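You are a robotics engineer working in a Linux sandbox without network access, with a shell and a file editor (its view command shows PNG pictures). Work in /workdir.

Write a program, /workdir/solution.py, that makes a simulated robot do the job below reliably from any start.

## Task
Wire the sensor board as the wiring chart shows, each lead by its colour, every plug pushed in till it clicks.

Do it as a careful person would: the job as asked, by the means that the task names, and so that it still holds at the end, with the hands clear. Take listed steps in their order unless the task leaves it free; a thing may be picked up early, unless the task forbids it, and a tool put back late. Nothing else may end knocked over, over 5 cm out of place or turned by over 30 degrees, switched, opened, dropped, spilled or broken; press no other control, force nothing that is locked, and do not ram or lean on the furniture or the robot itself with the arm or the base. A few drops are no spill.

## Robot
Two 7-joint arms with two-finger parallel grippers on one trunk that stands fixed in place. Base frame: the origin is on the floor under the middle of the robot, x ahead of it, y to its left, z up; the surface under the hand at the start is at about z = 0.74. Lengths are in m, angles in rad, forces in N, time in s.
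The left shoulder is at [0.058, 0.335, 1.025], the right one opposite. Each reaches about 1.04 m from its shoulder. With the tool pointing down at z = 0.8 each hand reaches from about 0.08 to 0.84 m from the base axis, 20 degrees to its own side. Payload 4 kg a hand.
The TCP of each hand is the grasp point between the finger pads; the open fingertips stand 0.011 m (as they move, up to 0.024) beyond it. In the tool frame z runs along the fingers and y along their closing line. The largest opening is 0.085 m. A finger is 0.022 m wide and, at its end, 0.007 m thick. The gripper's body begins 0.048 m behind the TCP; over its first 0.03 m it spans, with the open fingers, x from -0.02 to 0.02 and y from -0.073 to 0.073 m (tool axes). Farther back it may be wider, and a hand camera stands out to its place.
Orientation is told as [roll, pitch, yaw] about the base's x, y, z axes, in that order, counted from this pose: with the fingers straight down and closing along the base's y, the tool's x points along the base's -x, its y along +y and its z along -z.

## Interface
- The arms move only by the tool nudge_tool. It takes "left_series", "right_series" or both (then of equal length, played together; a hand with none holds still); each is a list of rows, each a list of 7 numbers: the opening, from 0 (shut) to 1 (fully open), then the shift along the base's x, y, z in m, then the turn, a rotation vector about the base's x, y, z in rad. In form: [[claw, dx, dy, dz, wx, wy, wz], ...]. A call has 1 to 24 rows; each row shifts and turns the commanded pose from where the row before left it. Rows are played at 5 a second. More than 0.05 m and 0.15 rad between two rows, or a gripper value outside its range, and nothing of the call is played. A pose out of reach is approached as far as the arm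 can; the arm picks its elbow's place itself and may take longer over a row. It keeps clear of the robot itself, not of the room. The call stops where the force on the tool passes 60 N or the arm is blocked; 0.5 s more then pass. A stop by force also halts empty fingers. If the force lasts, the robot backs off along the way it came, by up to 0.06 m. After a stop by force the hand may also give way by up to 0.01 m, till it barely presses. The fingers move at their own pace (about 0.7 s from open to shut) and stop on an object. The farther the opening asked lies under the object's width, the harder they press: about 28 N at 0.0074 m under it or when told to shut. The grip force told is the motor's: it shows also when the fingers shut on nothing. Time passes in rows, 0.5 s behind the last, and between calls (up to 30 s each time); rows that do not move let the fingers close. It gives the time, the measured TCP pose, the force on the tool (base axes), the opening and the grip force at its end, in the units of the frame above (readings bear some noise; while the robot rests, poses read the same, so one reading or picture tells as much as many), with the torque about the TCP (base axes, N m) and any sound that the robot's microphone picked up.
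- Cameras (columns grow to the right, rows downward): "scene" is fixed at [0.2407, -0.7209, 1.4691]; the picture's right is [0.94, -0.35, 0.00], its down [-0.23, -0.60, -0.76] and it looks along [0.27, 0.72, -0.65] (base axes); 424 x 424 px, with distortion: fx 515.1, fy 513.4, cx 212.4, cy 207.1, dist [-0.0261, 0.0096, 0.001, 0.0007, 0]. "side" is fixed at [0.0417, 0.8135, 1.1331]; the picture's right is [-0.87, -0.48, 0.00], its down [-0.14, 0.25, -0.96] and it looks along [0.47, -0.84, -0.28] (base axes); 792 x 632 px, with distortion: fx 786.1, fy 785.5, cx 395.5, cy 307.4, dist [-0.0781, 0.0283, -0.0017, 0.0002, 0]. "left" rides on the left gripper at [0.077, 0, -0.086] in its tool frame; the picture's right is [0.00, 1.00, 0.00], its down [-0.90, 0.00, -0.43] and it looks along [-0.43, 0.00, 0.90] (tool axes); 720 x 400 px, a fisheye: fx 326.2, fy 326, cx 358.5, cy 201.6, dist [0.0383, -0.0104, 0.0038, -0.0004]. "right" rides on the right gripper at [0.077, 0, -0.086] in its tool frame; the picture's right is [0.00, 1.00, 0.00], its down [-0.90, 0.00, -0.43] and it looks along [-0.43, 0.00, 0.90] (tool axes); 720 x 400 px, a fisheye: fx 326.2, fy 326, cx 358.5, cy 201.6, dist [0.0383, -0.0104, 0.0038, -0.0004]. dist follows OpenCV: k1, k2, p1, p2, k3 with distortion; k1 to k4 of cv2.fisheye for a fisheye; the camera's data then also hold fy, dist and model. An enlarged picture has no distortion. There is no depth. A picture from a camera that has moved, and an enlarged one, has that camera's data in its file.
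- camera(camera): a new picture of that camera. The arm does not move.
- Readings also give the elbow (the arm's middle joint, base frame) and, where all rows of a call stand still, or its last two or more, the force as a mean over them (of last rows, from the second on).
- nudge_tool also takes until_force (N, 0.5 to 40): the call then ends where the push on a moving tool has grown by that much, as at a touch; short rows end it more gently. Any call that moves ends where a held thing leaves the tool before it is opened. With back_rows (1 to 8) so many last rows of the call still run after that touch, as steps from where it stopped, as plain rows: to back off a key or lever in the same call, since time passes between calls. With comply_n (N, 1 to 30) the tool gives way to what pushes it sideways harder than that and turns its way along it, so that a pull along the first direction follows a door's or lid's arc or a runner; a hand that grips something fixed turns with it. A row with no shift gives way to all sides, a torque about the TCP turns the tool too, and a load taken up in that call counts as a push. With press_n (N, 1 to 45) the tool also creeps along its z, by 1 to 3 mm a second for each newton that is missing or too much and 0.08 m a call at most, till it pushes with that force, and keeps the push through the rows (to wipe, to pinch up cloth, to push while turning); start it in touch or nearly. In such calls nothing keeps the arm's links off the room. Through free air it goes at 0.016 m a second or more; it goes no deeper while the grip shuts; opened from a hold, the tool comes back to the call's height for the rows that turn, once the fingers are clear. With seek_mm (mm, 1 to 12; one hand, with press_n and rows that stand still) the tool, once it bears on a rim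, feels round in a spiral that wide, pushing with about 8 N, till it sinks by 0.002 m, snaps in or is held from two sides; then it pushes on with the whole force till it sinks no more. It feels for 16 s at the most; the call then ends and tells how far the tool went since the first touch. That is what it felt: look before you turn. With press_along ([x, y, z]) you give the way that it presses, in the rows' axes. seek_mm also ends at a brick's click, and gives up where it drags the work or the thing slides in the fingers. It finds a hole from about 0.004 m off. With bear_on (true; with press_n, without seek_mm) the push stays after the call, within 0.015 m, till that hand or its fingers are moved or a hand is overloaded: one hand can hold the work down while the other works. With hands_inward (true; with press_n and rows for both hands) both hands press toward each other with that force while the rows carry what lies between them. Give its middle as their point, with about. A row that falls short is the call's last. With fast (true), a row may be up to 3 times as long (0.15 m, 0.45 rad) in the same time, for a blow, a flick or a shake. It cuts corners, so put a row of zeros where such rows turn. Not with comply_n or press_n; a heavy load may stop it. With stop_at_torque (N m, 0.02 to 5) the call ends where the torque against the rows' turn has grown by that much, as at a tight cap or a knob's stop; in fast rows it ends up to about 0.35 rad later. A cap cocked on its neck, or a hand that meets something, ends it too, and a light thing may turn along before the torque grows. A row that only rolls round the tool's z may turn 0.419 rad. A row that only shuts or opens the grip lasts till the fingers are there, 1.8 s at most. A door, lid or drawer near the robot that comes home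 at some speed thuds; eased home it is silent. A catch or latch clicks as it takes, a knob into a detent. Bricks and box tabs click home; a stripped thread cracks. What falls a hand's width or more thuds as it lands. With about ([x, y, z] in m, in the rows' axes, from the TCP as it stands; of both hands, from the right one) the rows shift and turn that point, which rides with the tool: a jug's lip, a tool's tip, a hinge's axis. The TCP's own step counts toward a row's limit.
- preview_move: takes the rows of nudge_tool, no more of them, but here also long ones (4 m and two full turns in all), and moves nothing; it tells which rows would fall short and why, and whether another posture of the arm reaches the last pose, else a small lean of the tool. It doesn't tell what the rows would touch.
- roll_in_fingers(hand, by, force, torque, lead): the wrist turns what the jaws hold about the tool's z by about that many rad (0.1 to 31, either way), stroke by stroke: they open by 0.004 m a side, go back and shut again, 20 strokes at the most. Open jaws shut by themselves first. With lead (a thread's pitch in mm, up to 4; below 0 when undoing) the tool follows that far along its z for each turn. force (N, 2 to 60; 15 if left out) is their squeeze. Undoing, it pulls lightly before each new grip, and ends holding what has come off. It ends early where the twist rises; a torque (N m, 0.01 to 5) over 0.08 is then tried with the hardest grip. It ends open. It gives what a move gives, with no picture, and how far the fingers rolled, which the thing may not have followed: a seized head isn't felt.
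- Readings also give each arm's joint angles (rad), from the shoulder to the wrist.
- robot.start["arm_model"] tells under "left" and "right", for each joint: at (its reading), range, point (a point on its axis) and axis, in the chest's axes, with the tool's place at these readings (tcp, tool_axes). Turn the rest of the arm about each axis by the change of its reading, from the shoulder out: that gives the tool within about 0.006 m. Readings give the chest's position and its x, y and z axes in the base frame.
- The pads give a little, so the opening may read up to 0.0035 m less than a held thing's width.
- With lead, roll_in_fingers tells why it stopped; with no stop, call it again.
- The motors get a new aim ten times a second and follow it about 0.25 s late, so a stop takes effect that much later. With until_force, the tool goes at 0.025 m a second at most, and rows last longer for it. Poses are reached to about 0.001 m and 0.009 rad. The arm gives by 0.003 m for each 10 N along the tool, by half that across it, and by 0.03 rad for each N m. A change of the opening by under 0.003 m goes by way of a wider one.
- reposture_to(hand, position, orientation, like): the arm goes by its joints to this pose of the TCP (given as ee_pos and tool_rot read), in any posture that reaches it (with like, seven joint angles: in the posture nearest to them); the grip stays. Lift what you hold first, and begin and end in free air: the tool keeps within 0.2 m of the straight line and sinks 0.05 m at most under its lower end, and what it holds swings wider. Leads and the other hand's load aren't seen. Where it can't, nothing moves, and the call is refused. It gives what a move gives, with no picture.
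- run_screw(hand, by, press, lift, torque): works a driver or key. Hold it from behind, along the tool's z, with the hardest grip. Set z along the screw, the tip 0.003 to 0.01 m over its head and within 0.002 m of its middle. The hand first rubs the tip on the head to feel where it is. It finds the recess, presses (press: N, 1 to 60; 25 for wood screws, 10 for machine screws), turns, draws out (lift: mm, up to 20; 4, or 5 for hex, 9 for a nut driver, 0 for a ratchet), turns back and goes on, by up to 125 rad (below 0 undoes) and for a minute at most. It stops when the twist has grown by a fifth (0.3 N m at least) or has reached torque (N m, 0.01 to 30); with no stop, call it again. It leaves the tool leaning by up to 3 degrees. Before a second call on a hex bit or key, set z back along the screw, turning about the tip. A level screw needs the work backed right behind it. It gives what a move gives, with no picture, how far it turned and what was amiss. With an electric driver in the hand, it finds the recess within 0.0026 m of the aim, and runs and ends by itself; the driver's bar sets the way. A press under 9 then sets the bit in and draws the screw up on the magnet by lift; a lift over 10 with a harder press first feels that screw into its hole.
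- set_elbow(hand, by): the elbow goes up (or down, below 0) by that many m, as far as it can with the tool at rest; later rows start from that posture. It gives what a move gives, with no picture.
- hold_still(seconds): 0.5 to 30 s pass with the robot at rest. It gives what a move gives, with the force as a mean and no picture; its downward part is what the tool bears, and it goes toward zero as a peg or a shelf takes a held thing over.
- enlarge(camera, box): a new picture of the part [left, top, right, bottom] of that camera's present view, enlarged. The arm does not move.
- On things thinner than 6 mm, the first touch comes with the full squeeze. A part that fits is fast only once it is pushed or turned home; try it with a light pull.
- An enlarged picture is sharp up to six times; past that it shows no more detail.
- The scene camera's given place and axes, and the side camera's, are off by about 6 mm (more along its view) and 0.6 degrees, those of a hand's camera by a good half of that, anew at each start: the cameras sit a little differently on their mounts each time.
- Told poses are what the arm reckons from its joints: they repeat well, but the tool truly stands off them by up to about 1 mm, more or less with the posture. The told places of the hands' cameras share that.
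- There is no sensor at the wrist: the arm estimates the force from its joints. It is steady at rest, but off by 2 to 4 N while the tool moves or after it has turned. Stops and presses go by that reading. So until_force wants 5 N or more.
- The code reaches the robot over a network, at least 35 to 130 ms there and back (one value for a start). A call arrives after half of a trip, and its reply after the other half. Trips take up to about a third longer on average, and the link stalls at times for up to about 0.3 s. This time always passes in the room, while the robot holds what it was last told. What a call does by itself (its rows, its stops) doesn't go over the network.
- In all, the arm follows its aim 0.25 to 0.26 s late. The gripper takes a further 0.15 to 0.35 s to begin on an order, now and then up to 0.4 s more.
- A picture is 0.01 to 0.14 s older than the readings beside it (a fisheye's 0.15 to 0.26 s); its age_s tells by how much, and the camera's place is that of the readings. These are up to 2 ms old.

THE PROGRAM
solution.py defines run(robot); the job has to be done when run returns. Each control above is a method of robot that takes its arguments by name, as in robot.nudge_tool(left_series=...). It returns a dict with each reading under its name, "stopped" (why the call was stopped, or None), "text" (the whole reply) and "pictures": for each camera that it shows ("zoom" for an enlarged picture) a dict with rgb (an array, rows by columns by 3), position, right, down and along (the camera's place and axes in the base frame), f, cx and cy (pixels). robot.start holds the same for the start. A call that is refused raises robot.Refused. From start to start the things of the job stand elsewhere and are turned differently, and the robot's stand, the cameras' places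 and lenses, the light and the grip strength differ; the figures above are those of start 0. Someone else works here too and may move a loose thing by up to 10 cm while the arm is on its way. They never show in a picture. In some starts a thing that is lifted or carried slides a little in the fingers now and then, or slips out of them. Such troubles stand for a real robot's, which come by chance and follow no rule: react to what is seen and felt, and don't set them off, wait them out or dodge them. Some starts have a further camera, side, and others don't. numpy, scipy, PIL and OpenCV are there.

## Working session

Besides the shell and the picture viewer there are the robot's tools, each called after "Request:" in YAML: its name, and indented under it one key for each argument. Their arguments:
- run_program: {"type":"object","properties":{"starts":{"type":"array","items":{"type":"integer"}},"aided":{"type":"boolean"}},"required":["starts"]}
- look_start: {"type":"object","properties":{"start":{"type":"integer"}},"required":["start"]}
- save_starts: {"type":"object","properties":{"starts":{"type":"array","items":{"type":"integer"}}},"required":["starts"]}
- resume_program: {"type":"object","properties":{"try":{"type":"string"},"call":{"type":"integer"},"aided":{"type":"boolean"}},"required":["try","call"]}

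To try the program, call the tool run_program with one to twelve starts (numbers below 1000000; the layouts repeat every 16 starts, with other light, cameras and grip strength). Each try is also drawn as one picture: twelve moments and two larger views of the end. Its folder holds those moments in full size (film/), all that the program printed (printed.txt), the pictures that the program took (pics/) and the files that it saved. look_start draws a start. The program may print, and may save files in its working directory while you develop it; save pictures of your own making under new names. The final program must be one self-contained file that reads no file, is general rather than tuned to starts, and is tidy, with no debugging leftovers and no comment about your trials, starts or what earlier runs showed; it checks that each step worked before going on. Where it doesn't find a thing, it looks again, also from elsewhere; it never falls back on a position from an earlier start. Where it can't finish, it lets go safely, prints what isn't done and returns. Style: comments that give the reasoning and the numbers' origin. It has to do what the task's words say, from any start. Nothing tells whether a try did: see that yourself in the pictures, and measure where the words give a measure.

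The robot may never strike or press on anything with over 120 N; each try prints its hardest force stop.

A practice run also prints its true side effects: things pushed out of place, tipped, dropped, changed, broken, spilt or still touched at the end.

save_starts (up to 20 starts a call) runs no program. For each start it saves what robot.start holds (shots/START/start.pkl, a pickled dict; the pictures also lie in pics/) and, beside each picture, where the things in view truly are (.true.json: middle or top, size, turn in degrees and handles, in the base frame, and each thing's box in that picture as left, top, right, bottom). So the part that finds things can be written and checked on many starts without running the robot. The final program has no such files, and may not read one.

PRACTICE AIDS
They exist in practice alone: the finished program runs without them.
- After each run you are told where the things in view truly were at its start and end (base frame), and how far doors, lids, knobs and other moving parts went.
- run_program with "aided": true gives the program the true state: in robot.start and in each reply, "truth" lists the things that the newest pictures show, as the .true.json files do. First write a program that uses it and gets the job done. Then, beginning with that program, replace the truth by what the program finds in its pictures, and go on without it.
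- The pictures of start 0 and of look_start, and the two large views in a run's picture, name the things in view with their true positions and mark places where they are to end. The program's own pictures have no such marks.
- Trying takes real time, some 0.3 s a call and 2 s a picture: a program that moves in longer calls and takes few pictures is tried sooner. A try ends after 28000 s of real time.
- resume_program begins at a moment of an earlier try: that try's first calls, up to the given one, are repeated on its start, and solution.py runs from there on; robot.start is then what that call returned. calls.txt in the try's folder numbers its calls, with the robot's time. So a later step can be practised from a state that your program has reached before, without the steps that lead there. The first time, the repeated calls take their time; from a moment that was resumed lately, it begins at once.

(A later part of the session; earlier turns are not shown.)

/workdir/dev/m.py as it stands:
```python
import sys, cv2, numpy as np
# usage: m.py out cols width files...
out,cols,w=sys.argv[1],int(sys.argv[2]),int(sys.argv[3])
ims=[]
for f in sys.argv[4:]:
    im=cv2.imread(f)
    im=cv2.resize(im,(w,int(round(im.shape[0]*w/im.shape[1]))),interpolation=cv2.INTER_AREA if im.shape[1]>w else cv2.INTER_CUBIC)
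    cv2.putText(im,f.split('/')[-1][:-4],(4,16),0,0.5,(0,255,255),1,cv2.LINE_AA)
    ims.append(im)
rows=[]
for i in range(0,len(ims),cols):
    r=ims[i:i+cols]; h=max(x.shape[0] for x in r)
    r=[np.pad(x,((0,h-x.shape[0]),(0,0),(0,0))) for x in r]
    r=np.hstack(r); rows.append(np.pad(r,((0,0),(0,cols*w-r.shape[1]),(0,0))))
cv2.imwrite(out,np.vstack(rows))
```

```bash
cd /workdir; cat src/g_grip.py src/h_survey.py; cat dev/hook.py dev/build.sh dev/tr.py dev/pics.py; ls runs/015_start5 runs/015_start5/film
```

```text
# ---------------------------------------------------------------- grips

# The fingers lean forward by 11 degrees: that keeps the gripper's body 9 mm or
# more off the devices and the beacon's lamp when the plug is home.
TILT = 0.19
# With nearly shut fingers the tips end 23.5 mm beyond the TCP.
FINGERTIP = 0.0235
# The pads' middle takes the plug on its coloured body, this far behind the tip.
GRIPS_AT = (0.034, 0.031, 0.038)
# Openings that pass a plug by 2.5 mm a side, and that just hold it without a squeeze.
NARROW, CAGE = 0.02, 0.0155
# The board's outline as (top, how far it stands out): rail, faces, parts on top.
BOARD_STEPS = ((TABLE_Z + 0.015, 0.015), (TABLE_Z + 0.095, 0.0), (TABLE_Z + 0.175, -0.012))


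def hand_outline(opening):
    """Points of the gripper in its tool frame. Fingers and links are given as
    sections (z, half size in x, half size in y), as seen in pictures of it."""
    half = opening / 2
    sections = np.array([(-0.085, 0.02, 0.05), (-0.06, 0.02, 0.0615 + 0.28 * half), (-0.035, 0.02, 0.046 + 0.6 * half),
                         (-0.012, 0.014, half + 0.029), (0.0155, FINGER_HALF_WIDTH, half + 0.013),
                         (FINGERTIP, FINGER_HALF_WIDTH, half + FINGER_THICKNESS)])
    fingers = grid(np.linspace(-1, 1, 5), np.linspace(-1, 1, 11), np.r_[sections[:, 0], np.arange(-0.08, 0.02, 0.005)])
    for column in (0, 1):
        fingers[:, column] *= np.interp(fingers[:, 2], sections[:, 0], sections[:, column + 1])
    body = [0.044 * heading(turn) + z * UP for turn in np.arange(0, 6.28, 0.26) for z in (-0.085, -0.12, -0.16)]
    return np.vstack([fingers, body, grid((0.06, 0.08, 0.1), (-0.017, 0.0, 0.017), (-0.075, -0.095, -0.115))])


def grip_pose(handle, tilt=0.0, roll=0.0, opening=0.0):
    """The pads' middle line runs through the handle, and the lowest corner of
    the fingertips keeps its gap."""
    rot = tool_rot(yaw_of(handle.axis), tilt, roll)
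    lowest = np.abs(rot[2]) @ [FINGER_HALF_WIDTH, opening / 2 + FINGER_THICKNESS, FINGERTIP]
    return handle.point + (TABLE_Z + handle.gap + lowest - handle.point[2]) / rot[2, 2] * rot[:, 2], rot


def plug_grip(handle):
    """The grip for plugging in. A nose that points up adds to the hand's tilt."""
    return grip_pose(handle, TILT + excess(handle.axis[2]))


def pinch(handle, facing):
    """The grip for shifting, with the hand facing the plug's tip (1) or away from it (-1)."""
    return grip_pose(handle._replace(axis=facing * handle.axis))


def plug_at(handle):
    return Plug(handle.point + handle.slack * handle.axis, handle.axis, 1.0)


def into_tool(plug, pose):
    tcp, rot = pose
    return Plug((plug.tip - tcp) @ rot, plug.axis @ rot, plug.score)


def out_of_tool(held, pose):
    tcp, rot = pose
    return Plug(tcp + rot @ held.tip, rot @ held.axis, held.score)


def holding_pose(held, tip, yaw, roll=0.0):
    """The pose that puts the held plug level, facing yaw, with its tip there."""
    rot = tool_rot(yaw, TILT, roll)
    rot = Rotation.align_vectors([heading(yaw)], [rot @ held.axis])[0].as_matrix() @ rot
    return tip - rot @ held.tip, rot


def clearance(board, seated, pose, opening):
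    """How far a hand that comes straight down to this pose stays off the board
    and off the plugs in the seated sockets."""
    tcp, rot = pose
    points = tcp + hand_outline(opening) @ rot.T
    front, left, z = board.front(points), board.leftward(points), points[:, 2]
    gaps = [np.where(z < top, front - out, 1.0) for top, out in BOARD_STEPS]
    for socket in seated:
        beside = np.maximum(np.abs(left - board.leftward(socket)) - PLUG_RADIUS, front - PLUG_LENGTH + SEATED_DEPTH)
        gaps.append(np.where(z < SOCKET_Z + PLUG_RADIUS + 0.003, beside, 1.0))
    return np.min(gaps)


def way_in(board, seated, handle):
    """The poses that bring the fingers round a lying plug, last the grip, and
    the plug's handle by then; or None. The knuckles need 70 mm beside a plug.
    Nearer the board the hand leans away from it, slides the plug out between
    loose fingers, and then stands up straight."""
    if clearance(board, seated, plug_grip(handle), opening_for(handle)) > 0.004:
        return [plug_grip(handle)], handle
    left = frame(handle.axis)[1]
    side = np.sign(left @ board.inward)
    for roll in side * np.arange(0.1, 0.4, 0.05):
        down = grip_pose(handle, 0.0, roll, NARROW)
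        # The upper finger has to reach down to the plug's middle, or it rides over it.
        deep = handle.gap + abs(roll) * (CAGE + FINGER_THICKNESS) < PLUG_RADIUS + 0.0006
        if deep and clearance(board, seated, down, NARROW) > 0.002:
            for slide in np.arange(0.005, 0.1, 0.005):
                moved = handle._replace(point=handle.point - side * slide * left)
                poses = [grip_pose(h, 0.0, roll, CAGE) for h in (handle, moved)] + [plug_grip(moved)]
                if all(clearance(board, seated, pose, CAGE) > 0.006 for pose in poses[1:]):
                    return [down] + poses, moved
    return None


# ---------------------------------------------------------------- the survey

def look_at_face(arms, hand, board, left, front=0.19, height=0.17):
    """The camera looks down on the sockets at about 45 degrees, clear of the fingers."""
    arms.park(other(hand))
    place = board.point(front, left, SOCKET_Z + height)
    arms.move(hand, camera_pose(place, tool_rot(board.yaw, 0.42)), opening=MAX_OPENING, settle=True)


class Survey:
    """Finds the board and its sockets, and reads from the chart what joins what."""

    def __init__(self, arms):
        self.arms = arms
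        self.board = None
        self.leads = []
        self.sockets = {}

    def prepare(self):
        arms = self.arms
        start = arms.robot.start["pictures"]
        good = {hand: arms.calibrate(hand, start[hand]) for hand in HANDS}
        blocks = [find_block(arms.view(hand, start[hand])) for hand in HANDS]
        for hand in HANDS:
            if not good[hand]:
                arms.move(hand, (mirrored(FLIP_PLACE, hand), tool_rot(0.0)), settle=True)
                if not arms.calibrate(hand, arms.robot.camera(camera=hand)["pictures"][hand]):
                    raise GiveUp(f"the {hand} camera does not show its fingers clearly")
            arms.flip(hand)
        return [b for b in blocks if b is not None]

    def find_ports(self, guesses):
        arms = self.arms
        for attempt in range(4):
            if attempt >= len(guesses):
                hand = HANDS[attempt % 2]
                arms.park(other(hand))
                arms.move(hand, (mirrored(np.array([0.46, 0.08, 1.08]), hand), tool_rot(0.0, 0.15)), settle=True)
                guess = find_block(arms.look(hand))
            else:
                guess = guesses[attempt]
            if guess is None:
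                continue
            # The yellow patch's middle lies some 15 mm behind the front face.
            board = Board(guess - [0.015, 0, 0], 0.0)
            hand = HANDS[(int(guess[1] < 0) + attempt) % 2]
            look_at_face(arms, hand, board, 0.0)
            view = arms.look(hand)
            ports = pick_ports(sockets_in_view(view, board, 0.0, 0.16, 0.045))
            if ports is not None:
                board = Board.through(ports, ports.mean(0))
                ports = pick_ports(sockets_in_view(view, board, 0.0, 0.11, 0.008))
            if ports is not None:
                self.board = Board.through(ports, ports.mean(0))
                return ports, hand
        raise GiveUp("the junction block's ports were not found")

    def find_chart(self, hand, first):
        arms, board = self.arms, self.board
        places = [(0.0, 0.16, 1.2), (-0.12, 0.18, 1.22), (0.12, 0.18, 1.22), (0.0, 0.22, 1.22), (0.0, 0.1, 1.15)]
        for left, front, z in places[first:] + places[:first]:
            arms.park(other(hand))
            pose = camera_pose(board.point(front, left, z), tool_rot(board.yaw, 0.72))
            if arms.can_reach(hand, pose):
                arms.move(hand, pose, settle=True)
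                rows = read_chart(arms.zoom(hand, board.point(-CHART_BEHIND, left, CHART_Z), 400), board)
                if rows:
                    return rows
            hand = other(hand)
        raise GiveUp("the wiring chart could not be read")

    def find_devices(self, first_hand, front, height):
        """The devices' sockets and labels; each hand looks along its side of the rail."""
        arms, board = self.arms, self.board
        sockets, labels = [], []
        for hand in (first_hand, other(first_hand)):
            left = DEVICES_AT * SIDE[hand]
            look_at_face(arms, hand, board, left, front, height)
            view = arms.zoom(hand, board.point(0, left, SOCKET_Z + 0.01), 390)
            for socket in sockets_in_view(view, board, left, 0.16, 0.012):
                label = read_label(view, board, socket)
                if label is not None:
                    sockets.append(socket)
                    labels.append(label)
        return sockets, labels

    def make(self):
        ports, hand = self.find_ports(self.prepare())
        for attempt, (front, height) in enumerate(((0.2, 0.17), (0.2, 0.21), (0.17, 0.18))):
            rows = self.find_chart(hand, attempt)
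            devices, labels = self.find_devices(hand, front, height)
            order = match_names([name for _, _, name in rows], labels)
            if order is not None:
                break
        else:
            raise GiveUp("the devices on the chart were not all found on the rail")
        # The whole row of sockets gives the board's direction better than the block.
        board = self.board = Board.through(np.vstack([ports, devices]), ports.mean(0))
        for (port, hue, _), device in zip(rows, order):
            # The ports are numbered from the left, as printed on the block.
            ends = {f"port {port + 1}": ports[port], f"the device for port {port + 1}": devices[device]}
            self.sockets.update({name: board.point(0, board.leftward(p), SOCKET_Z) for name, p in ends.items()})
            # A colour reaches half way to the next lead's, and 30 degrees at most.
            spread = min([30.0] + [hues_apart(hue, row[1]) / 2 for row in rows if row[0] != port])
            self.leads.append(Lead(f"lead {port + 1}", Colour(float(hue), float(spread)), tuple(ends)))
            print(f"Chart: the lead of hue {hue:.0f} joins port {port + 1} to the device "
                  f"{board.leftward(devices[device]):+.3f} m left of the block.")


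# ==== DEV HOOK (not in the final file) ====
import time as _t, pickle as _pk, traceback as _tb
_LOG=[]; _N=[0]; _OUT=open('trace.txt','w'); _T0=_t.time()
def _f(x):
    if isinstance(x,Plug): return f"Plug(tip {np.round(x.tip,4).tolist()} yaw {np.degrees(yaw_of(x.axis)):.0f} pitch {np.degrees(np.arcsin(x.axis[2])):.1f} sc {x.score:.2f})"
    if isinstance(x,Handle): return f'H({np.round(x.point[:2],3).tolist()} yaw {np.degrees(yaw_of(x.axis)):.0f} s {x.slack:.3f})'
    if isinstance(x,Lead): return x.name
    if isinstance(x,View): return 'V'
    if isinstance(x,np.ndarray): return str(np.round(x,4).tolist()) if x.size<20 else f'arr{x.shape}'
    if isinstance(x,(list,tuple)): return '['+', '.join(_f(y) for y in x)+']'
    if isinstance(x,dict): return '{'+', '.join(_f(k)+': '+_f(v) for k,v in x.items())+'}'
    if isinstance(x,(float,np.floating)): return f'{x:.4g}'
    return str(x)[:60]
def _w(*a): print(*a,file=_OUT,flush=True)
class _Spy:
    def __init__(s,r): s._r=r; s.start=r.start; s.Refused=r.Refused; _LOG.append(('start',{},s._strip(r.start)))
    def _strip(s,rep):
        return {k:({c:{a:b for a,b in p.items() if a!='rgb'} for c,p in v.items()} if k=='pictures' else v) for k,v in rep.items()}
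    def __getattr__(s,name):
        def call(**kw):
            try: rep=getattr(s._r,name)(**kw)
            except s.Refused as e:
                _N[0]+=1; _w(_N[0],name,'REFUSED',e); raise
            _N[0]+=1; _LOG.append((name,kw,s._strip(rep)))
            h=kw.get('hand') or kw.get('camera') or ('left' if 'left_series' in kw else 'right')
            ex=[l[:150] for l in rep['text'].split('\n') if not l.startswith(('time','left_','right_','chest','taken')) and 'joints allow' not in l and 'its own' not in l]
            if h+'_ee_pos' in rep:
                _w(_N[0],name[:5],h[0],f"t{rep['time']:.0f}",rep[h+'_ee_pos'],np.round(rep[h+'_tool_rot'],2).tolist(),'F',rep[h+'_ft_force'],'op',rep[h+'_opening'],'q',np.round(rep[h+'_joint angles'],1).tolist(),*ex)
            else: _w(_N[0],name[:7],h[0],*ex)
            return rep
        return call
def _trace(owner,name,args=True):
    fn=getattr(owner,name) if not isinstance(owner,dict) else owner[name]
    def g(*a,**k):
        r=fn(*a,**k)
        _w('   >',name,_f([x for x in a if isinstance(x,(str,Lead))]) if args else '','=',_f(r)[:900]); return r
    if isinstance(owner,dict): owner[name]=g
    else: setattr(owner,name,g)
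def _pre(name):
    fn=getattr(Job,name)
    def g(self,*a,**k):
        _w('##',name,_f([x for x in a if not callable(x)])[:200]); return fn(self,*a,**k)
    setattr(Job,name,g)
for _n in ('plug_in','shift','squeeze','lay_down','recover','check_seated','push_home'): _pre(_n)
for _n in ('camera_offset','fit_lying_plug','fit_held_plug','match_names','pick_ports'): _trace(globals(),_n,False)
_lo=Job.look_over
def _look(self):
    _lo(self); b=self.board
    _w('   > table',' | '.join(l.name[-1]+': '+' '.join(f'{b.front(body_of(p))*1000:.0f}/{b.leftward(body_of(p))*1000:.0f}/{np.degrees(yaw_of(p.axis)):.0f}' for p in ps) for l,ps in self.table.plugs.items() if ps))
    _pk.dump(dict(middle=b.middle,yaw=b.yaw,leads=[(l.name,tuple(l.colour),l.sockets) for l in self.leads],sockets=self.sockets),open('job.pkl','wb'))
Job.look_over=_look
_cl=Job.clearest
def _clear(self,lead,handles,view):
    _w('   > clutter',''.join('X' if a is None else 'H' if a.gap>.003 else 'o' for a in (self.table.access(lead,h,view) for h in handles[:20]))); return _cl(self,lead,handles,view)
Job.clearest=_clear
_fs=find_sockets
def find_sockets(view,board,around,hw,hh):
    r=_fs(view,board,around,hw,hh); _w('   > sockets',[(round(float(board.leftward(p)-board.leftward(around))*1000,1),round(float(p[2]-around[2])*1000,1),round(float(s),2)) for p,s in r]); return r
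_print=print
def print(*a,**k):
    if 'file' not in k:
        _w('PRINT',*a); t=str(a[0])
        if t.startswith('Chart'): return
        if 'clicked' in t: _print(t[5]+('p' if 'into port' in t else 'd'),end=' '); return
        if 'shifted' in t: _print(t[5]+'~'+t.split()[6],end=' '); return
        if t.startswith('Setback'):
            for k,v in (('no room','R'),('plainly','P'),('way down','D'),('left the tool','slip'),('shut to','W'),('not click','NC'),('squarely','SQ'),('too near','NB')):
                if k in t: _print(f'[{_N[0]}{v}]',end=' '); return
            _print(f'[{_N[0]}'+t[8:].replace('the ','').replace('stopped','')[:58]+']',end=' '); return
    _print(*a,**k)
_run=run
def run(robot):
    try: _run(_Spy(robot))
    except Exception: _print(_tb.format_exc()); _w(_tb.format_exc())
    finally:
        _pk.dump(_LOG,open('log.pkl','wb')); _print('real s',round(_t.time()-_T0))
#!/bin/bash
# build.sh [dev]: concatenates src into solution.py; with "dev" appends the trace hook
cd /workdir
cat src/[a-z]_*.py > tmp/sol.py
cp tmp/sol.py solution.py
if [ "$1" = dev ]; then cat dev/hook.py >> solution.py; fi
python3 -m py_compile solution.py
import sys,re,glob
f=f'/workdir/runs/{sys.argv[1]}'
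a,b=(int(x) for x in sys.argv[2:4]) if len(sys.argv)>3 else (0,10**6)
full=len(sys.argv)>4; n=0
for l in open(f+'/trace.txt'):
    m=re.match(r'(\d+) ',l)
    if m: n=int(m.group(1))
    if not a<=n<=b: continue
    l=l.rstrip()
    if not full: l=re.sub(r' q \[[^\]]*\]','',l)
    l=l.replace('the force on the tool changed by as much as was asked','FORCE').split('; the commanded pose')[0]
    l=l.replace('Plug(tip ','P(').replace(', ',',').replace('pitch 0.0 ','').replace(',0.7475]',']');l=re.sub(r'(?<![0-9])0\.','.',l)
    if 'preview' in l and 'every row' in l or 'feasible' in l and 'True' in l: continue
    print(l[:420])
# pics.py run call... : montage of the pictures taken at these trace call numbers
import sys; sys.path.insert(0,'/workdir/dev')
from off import *
import subprocess
r=Run(sys.argv[1]); cols,w=sys.argv[2:4]
# trace numbers count refused calls too; log does not
nums=[int(l.split()[0]) for l in open(r.f+'/trace.txt') if l[0].isdigit() and l.split()[0].isdigit() and 'REFUSED' not in l]
m={nums[n-1]:f for n,h,f,_ in r.shots}
fs=[m[int(a)] for a in sys.argv[4:]]
print([f[-12:] for f in fs])
subprocess.run(['python3','/workdir/dev/m.py','/workdir/tmp/m.png',cols,w]+fs)
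runs/015_start5:
calls.txt
film
film.png
job.pkl
log.pkl
pics
printed.txt
solution.py
trace.txt

runs/015_start5/film:
00_0s.png
01_43s.png
02_66s.png
03_92s.png
04_120s.png
05_157s.png
06_203s.png
07_257s.png
08_323s.png
09_403s.png
10_501s.png
11_601s.png
```

```bash
cd /workdir; cat runs/015_start5/printed.txt; python3 dev/tr.py 015_start5 0 400 | grep -E '##|PRINT|heard|table' | cut -c1-220
```

```text
4d 4p 1p 1d 3p 3~253 3d 5d [179 plug of lead 5 is held so that hand would meet board.] [183 right hand fell short of its goal.] [193R] [205D] 5~94 5p 6d [271P] 6~17 6p All leads are plugged in.
real s 702
PRINT Chart: the lead of hue 223 joins port 1 to the device -.190 m left of the block.
PRINT Chart: the lead of hue 47 joins port 3 to the device +.375 m left of the block.
PRINT Chart: the lead of hue 22 joins port 4 to the device -.380 m left of the block.
PRINT Chart: the lead of hue 268 joins port 5 to the device +.219 m left of the block.
PRINT Chart: the lead of hue 134 joins port 6 to the device -.285 m left of the block.
   > table 1: 50/116/-66 91/101/-72 | 3: 212/18/-66 173/34/-66 | 4: 103/-128/96 61/-125/96 | 5: 230/-145/72 269/-133/72 | 6: 251/118/-108
## plug_in [right,lead 4,P([.6449,-.0917] yaw 96 sc .94),the device for port 4]
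## squeeze [right,lead 4,H([.635,-.124] yaw 95 s .034)]
33 nudge r t83 [.6846,-.3799,.8078] [.0,-.18,-.0] F [-.2,-.5,-.6] op .0147 heard: snap stopped in row 9 (right hand): FORCE
PRINT lead 4: clicked into the device for port 4.
   > table 1: 51/114/-66 90/100/-72 | 3: 211/17/-66 173/33/-66 | 4: 119/-184/90 | 5: 230/-146/72 268/-133/72 | 6: 251/119/-108
## plug_in [right,lead 4,P([.5898,-.1505] yaw 90 sc .98),port 4]
## squeeze [right,lead 4,H([.591,-.183] yaw 90 s .034)]
51 nudge r t117 [.6841,-.0166,.8092] [-.0,-.18,.0] F [-1.7,-.6,1.7] op .0147 heard: snap stopped in row 9 (right hand): FORCE
PRINT lead 4: clicked into port 4.
   > table 1: 50/115/-66 90/100/-72 | 3: 211/17/-66 173/33/-66 | 5: 230/-146/72 269/-134/72 | 6: 251/118/-108
## plug_in [left,lead 1,P([.6735,.0848] yaw -66 sc .99),port 1]
## squeeze [left,lead 1,H([.642,.113] yaw -68 s .034)]
71 nudge l t153 [.6834,.0849,.8091] [.0,-.18,.0] F [-2.2,.8,-1.1] op .0145 heard: snap stopped in row 9 (left hand): FORCE
PRINT lead 1: clicked into port 1.
   > table 1: 106/87/-78 | 3: 211/18/-66 172/33/-66 | 5: 267/-134/72 228/-147/72 | 6: 251/119/-108
## plug_in [left,lead 1,P([.611,.0554] yaw -78 sc .96),the device for port 1]
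## squeeze [left,lead 1,H([.602,.088] yaw -79 s .031)]
89 nudge l t188 [.6854,-.181,.811] [-.4,-.15,.07] F [-2.7,-2.0,-.6] op .0145 heard: snap stopped in row 9 (left hand): FORCE
PRINT lead 1: clicked into the device for port 1.
   > table 3: 252/-47/-42 127/-114/-42 | 5: 269/-133/72 229/-144/72 | 6: 299/13/180 328/103/-138
## plug_in [left,lead 3,P([.482,-.0681] yaw -42 sc 1.00),port 3]
## squeeze [left,lead 3,H([.456,-.045] yaw -41 s .034)]
107 nudge l t220 [.6835,.017,.809] [.01,-.18,-.0] F [-.5,-1.7,-1.5] op .0147 heard: snap stopped in row 9 (left hand): FORCE
PRINT lead 3: clicked into port 3.
   > table 5: 268/-133/72 229/-145/72 | 6: 300/11/180 341/100/-162
## shift [lead 3,None]
## squeeze [left,lead 3,H([.401,.074] yaw -137 s .253)]
## lay_down [left,lead 3,H([.401,.074] yaw -137 s .253),[.8094,-.1829,.7422]]
PRINT lead 3: shifted by a hold 253 mm from its tip.
   > table 3: 252/-49/-108 | 5: 230/-145/72 269/-132/72 | 6: 296/-9/-174 341/100/-162
## plug_in [left,lead 3,P([.4474,-.0791] yaw -108 sc .98),the device for port 3]
## squeeze [left,lead 3,H([.456,-.049] yaw -112 s .034)]
144 nudge l t292 [.6848,.3749,.8089] [.0,-.21,-.0] F [-2.4,-1.2,-.2] op .0147 heard: snap stopped in row 9 (left hand): FORCE
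PRINT lead 3: clicked into the device for port 3.
   > table 5: 229/-145/72 269/-134/72 | 6: 296/-19/-168 341/100/-168
## plug_in [left,lead 5,P([.4508,-.1015] yaw 72 sc .99),the device for port 5]
## squeeze [left,lead 5,H([.442,-.131] yaw 73 s .034)]
163 nudge l t325 [.6849,.2201,.8083] [.01,-.21,-.01] F [-.3,-.8,-2.1] op .0147 heard: snap stopped in row 9 (left hand): FORCE
PRINT lead 5: clicked into the device for port 5.
   > table 5: 111/-120/-24 | 6: 340/100/-168 263/11/168
## plug_in [right,lead 5,P([.6283,-.133] yaw -24 sc .76),port 5]
## squeeze [right,lead 5,H([.596,-.119] yaw -26 s .034)]
PRINT Setback: the plug of lead 5 is held so that the hand would meet the board.
## recover []
## lay_down [right,lead 5,H([.59,-.05] yaw -0 s .034),None]
PRINT Setback: the right hand fell short of its goal.
## recover []
   > table 5: 120/103/48 | 6: 338/97/-162 224/11/174
## plug_in [right,lead 5,P([.6124,.1283] yaw 48 sc .90),port 5]
PRINT Setback: lead 5 has no room for the fingers there.
## recover []
   > table 5: 121/102/48 | 6: 340/99/-168 224/9/174
## shift [lead 5,P([.6118,.1273] yaw 48 sc .91)]
PRINT Setback: the fingers met something on their way down.
## recover []
   > table 5: 116/102/48 | 6: 223/10/174 335/100/-168
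## shift [lead 5,P([.6168,.1268] yaw 48 sc .96)]
## squeeze [left,lead 5,H([.567,.052] yaw 82 s .094)]
## lay_down [left,lead 5,H([.567,.052] yaw 82 s .094),[.6168,.1268]]
PRINT lead 5: shifted by a hold 94 mm from its tip.
226 nudge l t430 [.468,.1613,1.0647] [.0,-.0,-.0] F [2.3,2.2,-2.6] op .0853 heard: thud
   > table 5: 222/242/84 | 6: 338/99/-168 237/-14/-150
## plug_in [right,lead 5,P([.4921,.2757] yaw 84 sc .96),port 5]
## squeeze [right,lead 5,H([.487,.242] yaw 84 s .034)]
241 nudge r t457 [.6844,-.0508,.8085] [-.0,-.18,.0] F [-1.0,.5,-.9] op .0147 heard: snap stopped in row 9 (right hand): FORCE
PRINT lead 5: clicked into port 5.
   > table 6: 239/-15/-150 338/101/-174
## plug_in [right,lead 6,P([.3393,.0984] yaw -174 sc .95),the device for port 6]
## squeeze [right,lead 6,H([.374,.1] yaw -168 s .034)]
261 nudge r t497 [.6848,-.2853,.8091] [.01,-.17,.0] F [-3.4,1.9,1.2] op .0147 heard: snap stopped in row 9 (right hand): FORCE
PRINT lead 6: clicked into the device for port 6.
   > table 6: 241/-59/-120
## plug_in [right,lead 6,P([.4527,-.0868] yaw -120 sc .94),port 6]
PRINT Setback: no plug of lead 6 is plainly there.
## recover []
   > table 6: 239/-58/-120
## shift [lead 6,P([.4547,-.0858] yaw -120 sc .97)]
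## squeeze [left,lead 6,H([.459,-.072] yaw -119 s .017)]
## lay_down [left,lead 6,H([.459,-.072] yaw -119 s .017),[.4547,-.0858]]
PRINT lead 6: shifted by a hold 17 mm from its tip.
   > table 6: 227/-115/-102
## plug_in [right,lead 6,P([.4759,-.1464] yaw -102 sc .92),port 6]
## squeeze [right,lead 6,H([.484,-.113] yaw -101 s .034)]
305 nudge r t576 [.6838,-.085,.808] [-.0,-.17,.02] F [.0,.7,-2.8] op .0145 heard: snap stopped in row 9 (right hand): FORCE
PRINT lead 6: clicked into port 6.
## check_seated []
## recover []
PRINT All leads are plugged in.
```

View /workdir/runs/015_start5/film.png

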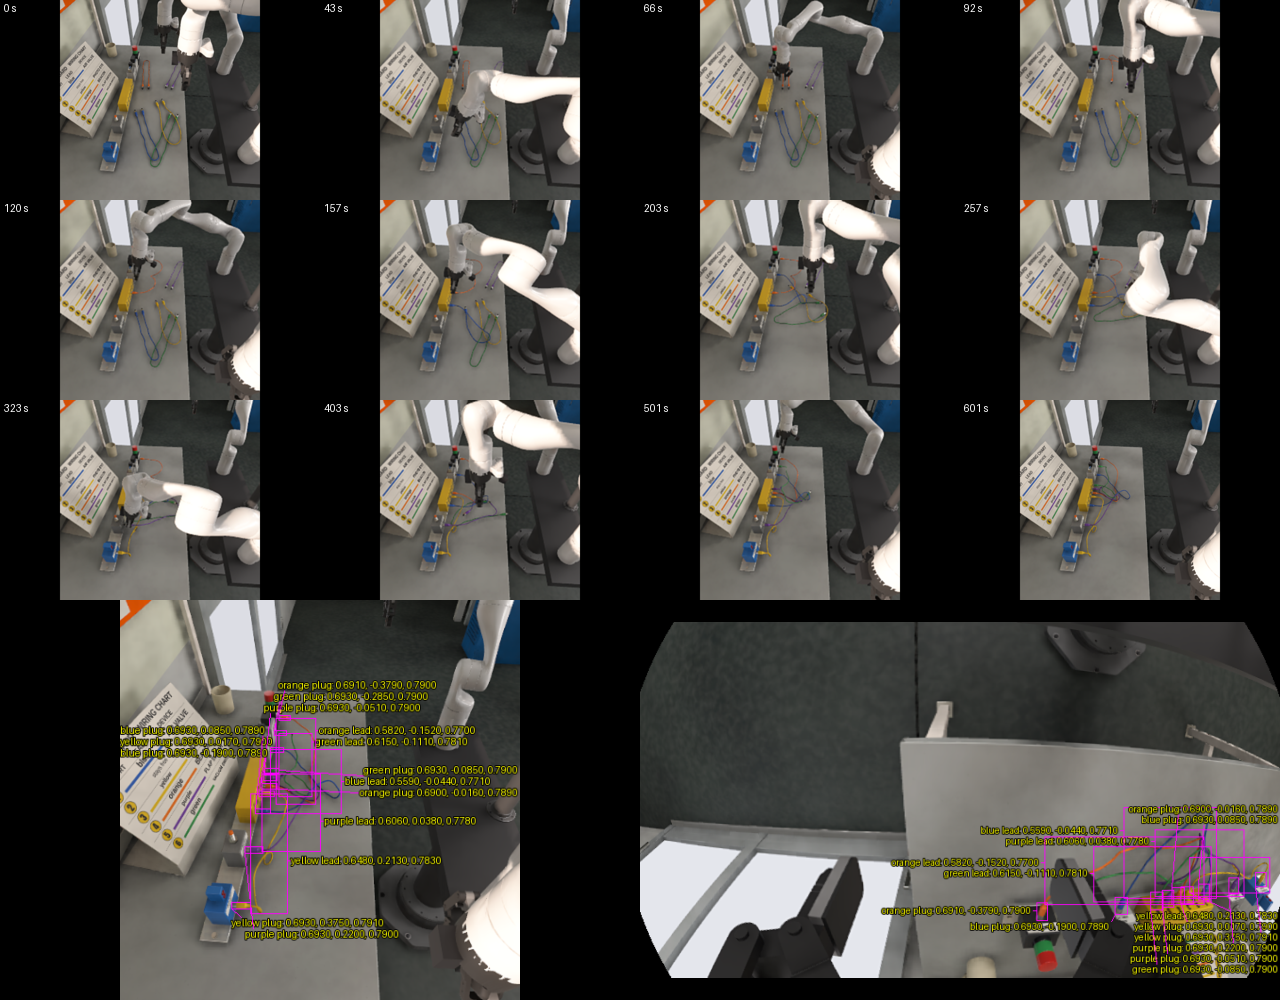

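```bash
cd /workdir; python3 dev/tr.py 015_start5 306 330 | grep -v sockets| cut -c1-160; python3 dev/pics.py 015_start5 4 300 313 314 315 316 317 320 321 322
```

```text
306 nudge r t577 [.6836,-.0863,.8089] [.0,-.18,.02] F [1.5,-.1,-2.3] op .0212
307 nudge r t579 [.655,-.0863,.9379] [.0,-.18,.02] F [1.2,.1,-2.8] op .0212
## check_seated []
308 nudge r t583 [.3198,-.5601,1.0997] [.0,.0,.0] F [1.2,-.2,-1.5] op .0853
309 nudge l t586 [.6258,.2904,.9121] [.0,-.42,-.0] F [-.6,1.8,1.6] op .0853
310 enlarge l
311 enlarge l
312 nudge l t588 [.6261,.0007,.9134] [.0,-.42,-.0] F [-3.1,1.2,-.4] op .0853
313 enlarge l
314 enlarge l
315 enlarge l
316 enlarge l
317 enlarge l
318 nudge l t593 [.3194,.5596,1.0985] [-.01,-.0,.0] F [1.5,-1.2,2.4] op .0853
319 nudge r t596 [.6241,-.2898,.9132] [.0,-.42,-.01] F [.3,-1.7,-.2] op .0853
320 enlarge r
321 enlarge r
322 enlarge r
## recover []
323 nudge r t598 [.5838,-.2895,1.0388] [.0,-.42,-.01] F [1.5,-.5,-1.5] op .0853
324 nudge r t601 [.3207,-.56,1.1] [.0,-.01,.01] F [2.8,.8,-1.1] op .0853
PRINT All leads are plugged in.
['356_zoom.png', '357_zoom.png', '358_zoom.png', '359_zoom.png', '360_zoom.png', '363_zoom.png', '364_zoom.png', '365_zoom.png']
```

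View /workdir/tmp/m.png

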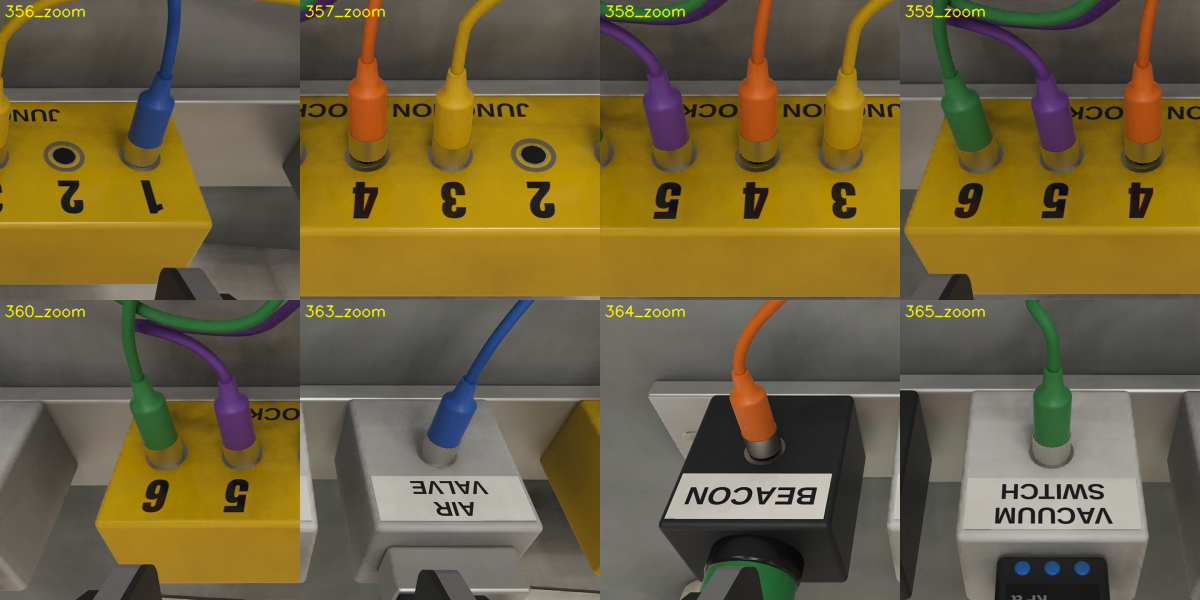

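```bash
cd /workdir; python3 dev/tr.py 015_start5 0 330 | grep -E 'enlarge|camera' | tr '\n' ';'; echo; python3 dev/tr.py 015_start5 48 56; python3 dev/tr.py 015_start5 172 190
```

```text
   > camera_offset  = [[.0,-.0024,.0],.8578];   > camera_offset  = [[.0044,.001,.0018],.904];7 camera l;10 enlarge l;12 enlarge l;15 enlarge r;17 camera r;19 camera l;23 enlarge r;31 enlarge r;37 camera r;39 camera l;43 enlarge r;49 enlarge r;55 camera r;57 camera l;61 enlarge l;69 enlarge l;75 camera l;77 camera r;81 enlarge l;87 enlarge l;93 camera l;95 camera r;99 enlarge l;105 enlarge l;111 camera l;113 camera r;117 enlarge l;129 camera l;131 camera r;135 enlarge l;142 enlarge l;148 camera l;150 camera r;154 enlarge l;161 enlarge l;167 camera l;169 camera r;173 enlarge r;179 enlarge r;187 camera r;189 camera l;193 enlarge r;196 camera r;198 camera l;202 enlarge l;210 camera l;212 camera r;216 enlarge l;227 camera l;229 camera r;233 enlarge r;239 enlarge r;245 camera r;247 camera l;252 enlarge r;259 enlarge r;265 camera r;267 camera l;271 enlarge r;274 camera r;276 camera l;280 enlarge l;291 camera l;293 camera r;297 enlarge r;303 enlarge r;310 enlarge l;311 enlarge l;313 enlarge l;314 enlarge l;315 enlarge l;316 enlarge l;317 enlarge l;320 enlarge r;321 enlarge r;322 enlarge r;
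48 nudge r t113 [.6126,-.0161,.824] [-.0,-.19,.0] F [.5,-1.9,-1.8] op .0147
49 enlarge r
   > fit_held_plug  = P([.6496,-.0157,.8045] yaw -0 pitch .4 sc 1.00)
   > sockets [(-.2,-.9,.92)]
50 nudge r t115 [.6687,-.0177,.8087] [-.0,-.18,.0] F [.3,-1.3,-2.9] op .0147
51 nudge r t117 [.6841,-.0166,.8092] [-.0,-.18,.0] F [-1.7,-.6,1.7] op .0147 heard: snap stopped in row 9 (right hand): FORCE
PRINT lead 4: clicked into port 4.
52 nudge r t118 [.6849,-.0178,.8086] [.0,-.18,.0] F [1.3,.1,.5] op .0212
53 nudge r t120 [.655,-.0174,.9377] [.0,-.18,.0] F [1.4,-1.5,-1.0] op .0212
54 nudge r t123 [.4668,-.1591,1.0635] [.0,-.0,-.0] F [1.2,.0,-.2] op .0853
55 camera r
56 nudge l t126 [.4664,.1612,1.0636] [.0,.0,-.0] F [-2.1,-1.8,.3] op .0853
172 nudge r t340 [.5934,-.118,.8213] [-.0,-.19,-.42] F [1.8,-1.5,-1.0] op .0363
173 enlarge r
   > fit_lying_plug  = P([.6257,-.1339,.7373] yaw -26 pitch -13.5 sc .82)
   > clutter HHH
174 nudge r t342 [.5934,-.1179,.8214] [-.0,-.19,-.42] F [2.1,-1.5,-1.0] op .0225
175 nudge r t343 [.5915,-.1174,.7916] [-.0,-.19,-.46] F [.9,-1.7,-.3] op .0225
176 nudge r t345 [.5921,-.1164,.7704] [-.0,-.19,-.46] F [-.2,-.3,2.1] op .0225
## squeeze [right,lead 5,H([.596,-.119] yaw -26 s .034)]
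177 nudge r t346 [.592,-.1164,.7706] [-.0,-.19,-.46] F [-.5,-.2,1.7] op .0147
178 nudge r t349 [.6056,-.0501,.8284] [.0,-.43,-.0] F [-1.5,1.1,2.2] op .0147
179 enlarge r
   > fit_held_plug  = P([.6476,-.0496,.8173] yaw -0 pitch 19.6 sc 1.00)
   > sockets []
PRINT Setback: the plug of lead 5 is held so that the hand would meet the board.
## recover []
180 nudge r t350 [.5901,-.0495,.8291] [.0,-.43,-.0] F [.1,1.1,1.0] op .0147
## lay_down [right,lead 5,H([.59,-.05] yaw -0 s .034),None]
182 nudge r t354 [.5789,.0748,.7879] [-.03,-.21,-.0] F [12.1,-15.0,5.4] op .0147
183 nudge r t355 [.5462,.1105,.7833] [.02,-.17,.01] F [-1.9,2.9,-.3] op .0147
PRINT Setback: the right hand fell short of its goal.
## recover []
184 nudge r t356 [.553,.1047,.784] [.03,-.17,-.0] F [-.8,1.3,.0] op .0216
185 nudge r t358 [.5239,.1027,.9135] [.03,-.17,-.0] F [.4,.7,-1.4] op .0216
186 nudge r t360 [.4861,-.149,1.0633] [-.0,-.0,.0] F [1.2,2.5,.1] op .0853
187 camera r
188 nudge l t364 [.4877,.1501,1.0635] [.0,.0,.0] F [1.8,.8,-.6] op .0853
189 camera l
   > table 5: 120/103/48 | 6: 338/97/-162 224/11/174
## plug_in [right,lead 5,P([.6124,.1283] yaw 48 sc .90),port 5]
190 nudge l t368 [.3204,.5602,1.1009] [.0,.0,.0] F [1.2,-1.5,-1.6] op .0853
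```

```bash
cd /workdir; python3 dev/pics.py 015_start5 2 640 169 187 173 179 239 303
```

```text
['01_right.png', '21_right.png', '206_zoom.png', '212_zoom.png', '277_zoom.png', '345_zoom.png']
```

View /workdir/tmp/m.png

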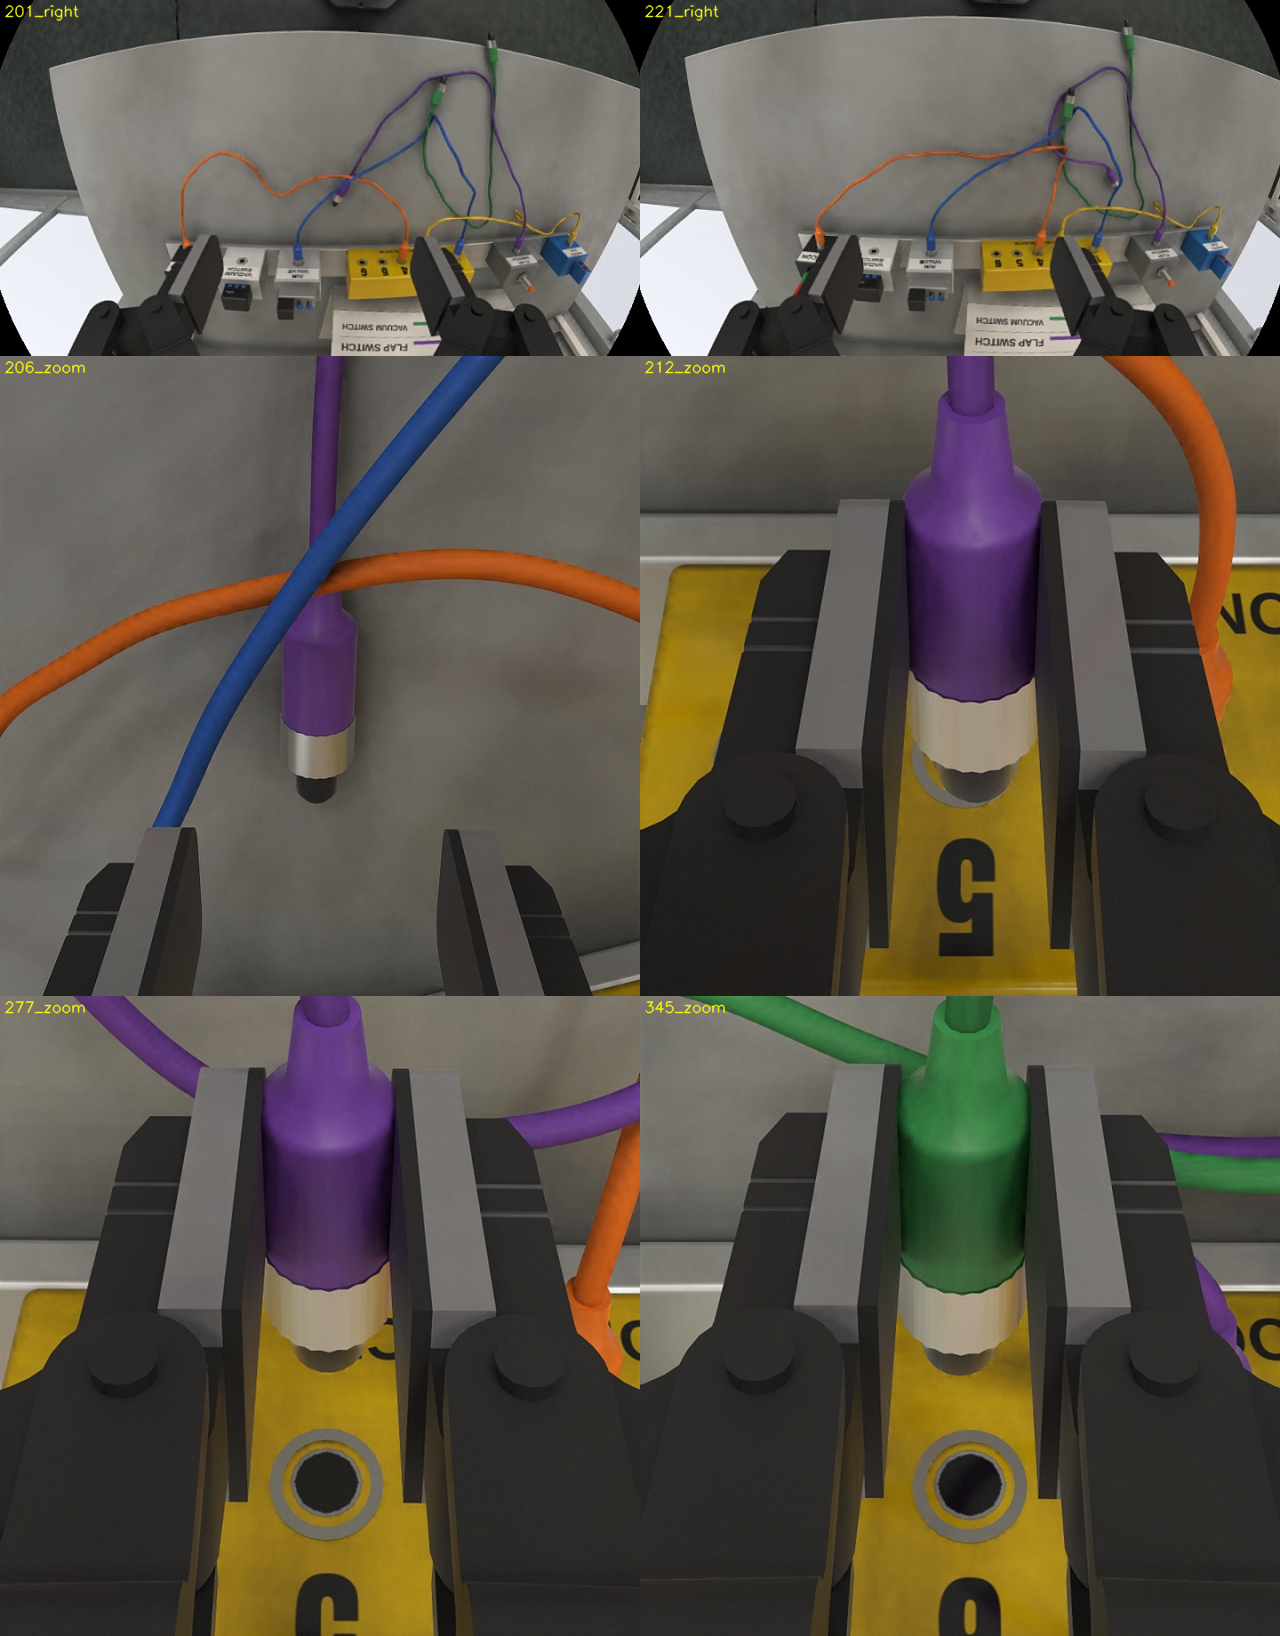

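```bash
cd /workdir; cat dev/off.py; cat tmp/t17.py; cat tmp/sv.py | head -60; head -30 runs/015_start5/calls.txt
```

```text
"""offline access to a run: views with corrected cameras"""
import sys, pickle, glob, numpy as np, cv2, json
sys.path[:0]=['/workdir/dev','/workdir/tmp']
from lib import loadpic, rpy
import sol as S
class Run:
    def __init__(s,folder):
        s.f='/workdir/runs/'+folder.rstrip('/'); s.log=pickle.load(open(s.f+'/log.pkl','rb'))
        st=s.log[0][2]; s.grey={}; s.off={}
        for h in S.HANDS:
            p=loadpic(f'{s.f}/pics/000_{h}.png'); s.grey[h]=S.table_grey(p)
            s.off[h],q=S.camera_offset(S.View(p,s.grey[h]),np.array(st[h+'_ee_pos']),rpy(st[h+'_tool_rot']),st[h+'_opening'])
        files=[x for x in sorted(glob.glob(s.f+'/pics/*.png')) if '/000_' not in x]
        pos={x:np.array(json.load(open(x[:-3]+'json'))['position']) for x in files}
        s.shots=[]; state=st; used=set()
        for n,(name,kw,rep) in enumerate(s.log):
            if 'left_ee_pos' in rep: state=rep
            if name in('camera','enlarge'):
                p=list(rep['pictures'].values())[0]; key=list(rep['pictures'])[0]
                c=[x for x in files if x not in used and x.endswith(key+'.png') and np.abs(pos[x]-p['position']).max()<2e-4]
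                if c: used.add(c[0]); s.shots.append((n,kw['camera'],c[0],state))
    def pose(s,i):
        n,h,f,st=s.shots[i]; return np.array(st[h+'_ee_pos']),rpy(st[h+'_tool_rot'])
    def view(s,i):
        n,h,f,st=s.shots[i]
        return S.View(loadpic(f),s.grey[h],s.pose(i)[1]@s.off[h])
    def find(s,num):
        return [i for i,x in enumerate(s.shots) if x[2].split('/')[-1].startswith(f'{num:03d}_')][0]
    def v(s,num): return s.view(s.find(num))
# dry run of the planner on recorded overviews
from ov import *
import time
class A: pass
def job_at(name,call):
    for r,board,leads,sockets,plugged,views,n in steps(name):
        if n>=call: break
    sv=A(); sv.board,sv.leads,sv.sockets=board,leads,sockets
    j=S.Job(None,sv); j.plugged={k:None for k in plugged}
    j.table=S.Table(views(),board,{l:j.seated(l) for l in leads},[])
    return r,j,n
if __name__=='__main__':
  for name,call in (('013_start14',20),('013_start14',165),('013_start14',360),('013_start3',330),('013_start1',127),('013_start0',180)):
    t=time.time(); r,j,n=job_at(name,call); b=j.board
    print(name,n,' | '.join(l.name[-1]+': '+' '.join(f'{b.front(S.body_of(p))*1000:.0f}/{b.leftward(S.body_of(p))*1000:.0f}/{np.degrees(S.yaw_of(p.axis)):.0f}'+''.join('X' if a is None else 'H' if a.gap>.003 else 'o' for a in (j.table.access(l,S.handle_on(p,at)) for at in S.GRIPS_AT)) for p in ps) for l,ps in j.table.plugs.items() if ps))
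    ch=sorted([(j.lead_cost(l)+c,l,s) for l in j.leads if j.free_sockets(l) for c,s in j.choices(l)],key=lambda x:x[0])
    print('   ',[(round(float(c),1),l.name[-1],s.func.__name__) for c,l,s in ch[:4]])
    for l in j.leads:
        for p in j.table.plugs[l]:
            hs,_=j.table.handles(l,p,j.anchor(l)); hs.sort(key=lambda h:h.slack); print('      ',l.name[-1],len(hs),''.join('X' if j.table.access(l,h) is None else 'o' for h in hs[:40]),round(hs[-1].slack,2))
import sys; sys.path.insert(0,'/workdir/dev')
from off import *
import re
def board_of(r):
    l=[x for x in open(r.f+'/trace.txt') if 'pick_ports' in x and 'None' not in x][1]
    P=np.array(eval(l.split('= ')[1])); return S.Board.through(P,P.mean(0))
runs=sorted(x.split('/')[-1] for x in glob.glob('/workdir/runs/01[01]_*'))
if __name__=='__main__':
  out=[]
  wp=S.word_picture
  for name in (sys.argv[1:] or runs):
    r=Run(name+'/'); b=board_of(r); inks=[]
    def spy(ink): inks.append(ink); return wp(ink)
    S.word_picture=spy
    rows=None; labs=[]; line=name
    for i,(n,h,f,st) in enumerate(r.shots):
        if 'zoom' not in f: continue
        v=r.view(i)
        if v.origin[2]>1.1:
            k=len(inks); x=S.read_chart(v,b); line+=' C%s'%(None if x is None else len(x))
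            if rows is None and x: rows=x
            else: del inks[k:]
        elif rows:
            for s in S.sockets_in_view(v,b,0.29*S.SIDE[h],0.16,0.012):
                l=S.read_label(v,b,s)
                if l is not None: labs.append(l)
            labs.append(None)
            if sum(l is None for l in labs)==2:
                L=np.array([l for l in labs if l is not None]); labs=[]
                lk=np.array([x[2] for x in rows])@L.T
                line+=f' | n{len(L)} '+str(np.round(lk.max(1),2))+' w%.2f'%np.sort(lk,1)[:,-2].max()
    print(line)
    if inks:
        t=[cv2.resize((255*(1-x)).astype(np.uint8),(150,45),interpolation=cv2.INTER_AREA) for x in inks[:10]]
        t+=[np.zeros((45,150),np.uint8)]*(10-len(t)); out.append(np.hstack([np.pad(x,1) for x in t]))
  cv2.imwrite('/workdir/tmp/m.png',np.vstack(out))
1 2.8 s nudge_tool
2 16.0 s reposture_to
3 18.7 s nudge_tool
4 31.8 s reposture_to
5 34.2 s nudge_tool
6 37.3 s nudge_tool
7 37.4 s camera
8 37.6 s preview_move
9 40.0 s nudge_tool
10 40.1 s enlarge
11 43.3 s nudge_tool
12 43.4 s enlarge
13 46.1 s nudge_tool
14 49.0 s nudge_tool
15 49.1 s enlarge
16 51.5 s nudge_tool
17 51.5 s camera
18 54.5 s nudge_tool
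19 54.6 s camera
20 60.1 s nudge_tool
21 60.1 s preview_move
22 64.1 s nudge_tool
23 64.2 s enlarge
24 65.8 s nudge_tool
25 67.1 s nudge_tool
26 68.7 s nudge_tool
27 70.0 s nudge_tool
28 72.2 s nudge_tool
29 73.8 s nudge_tool
30 78.5 s nudge_tool
```

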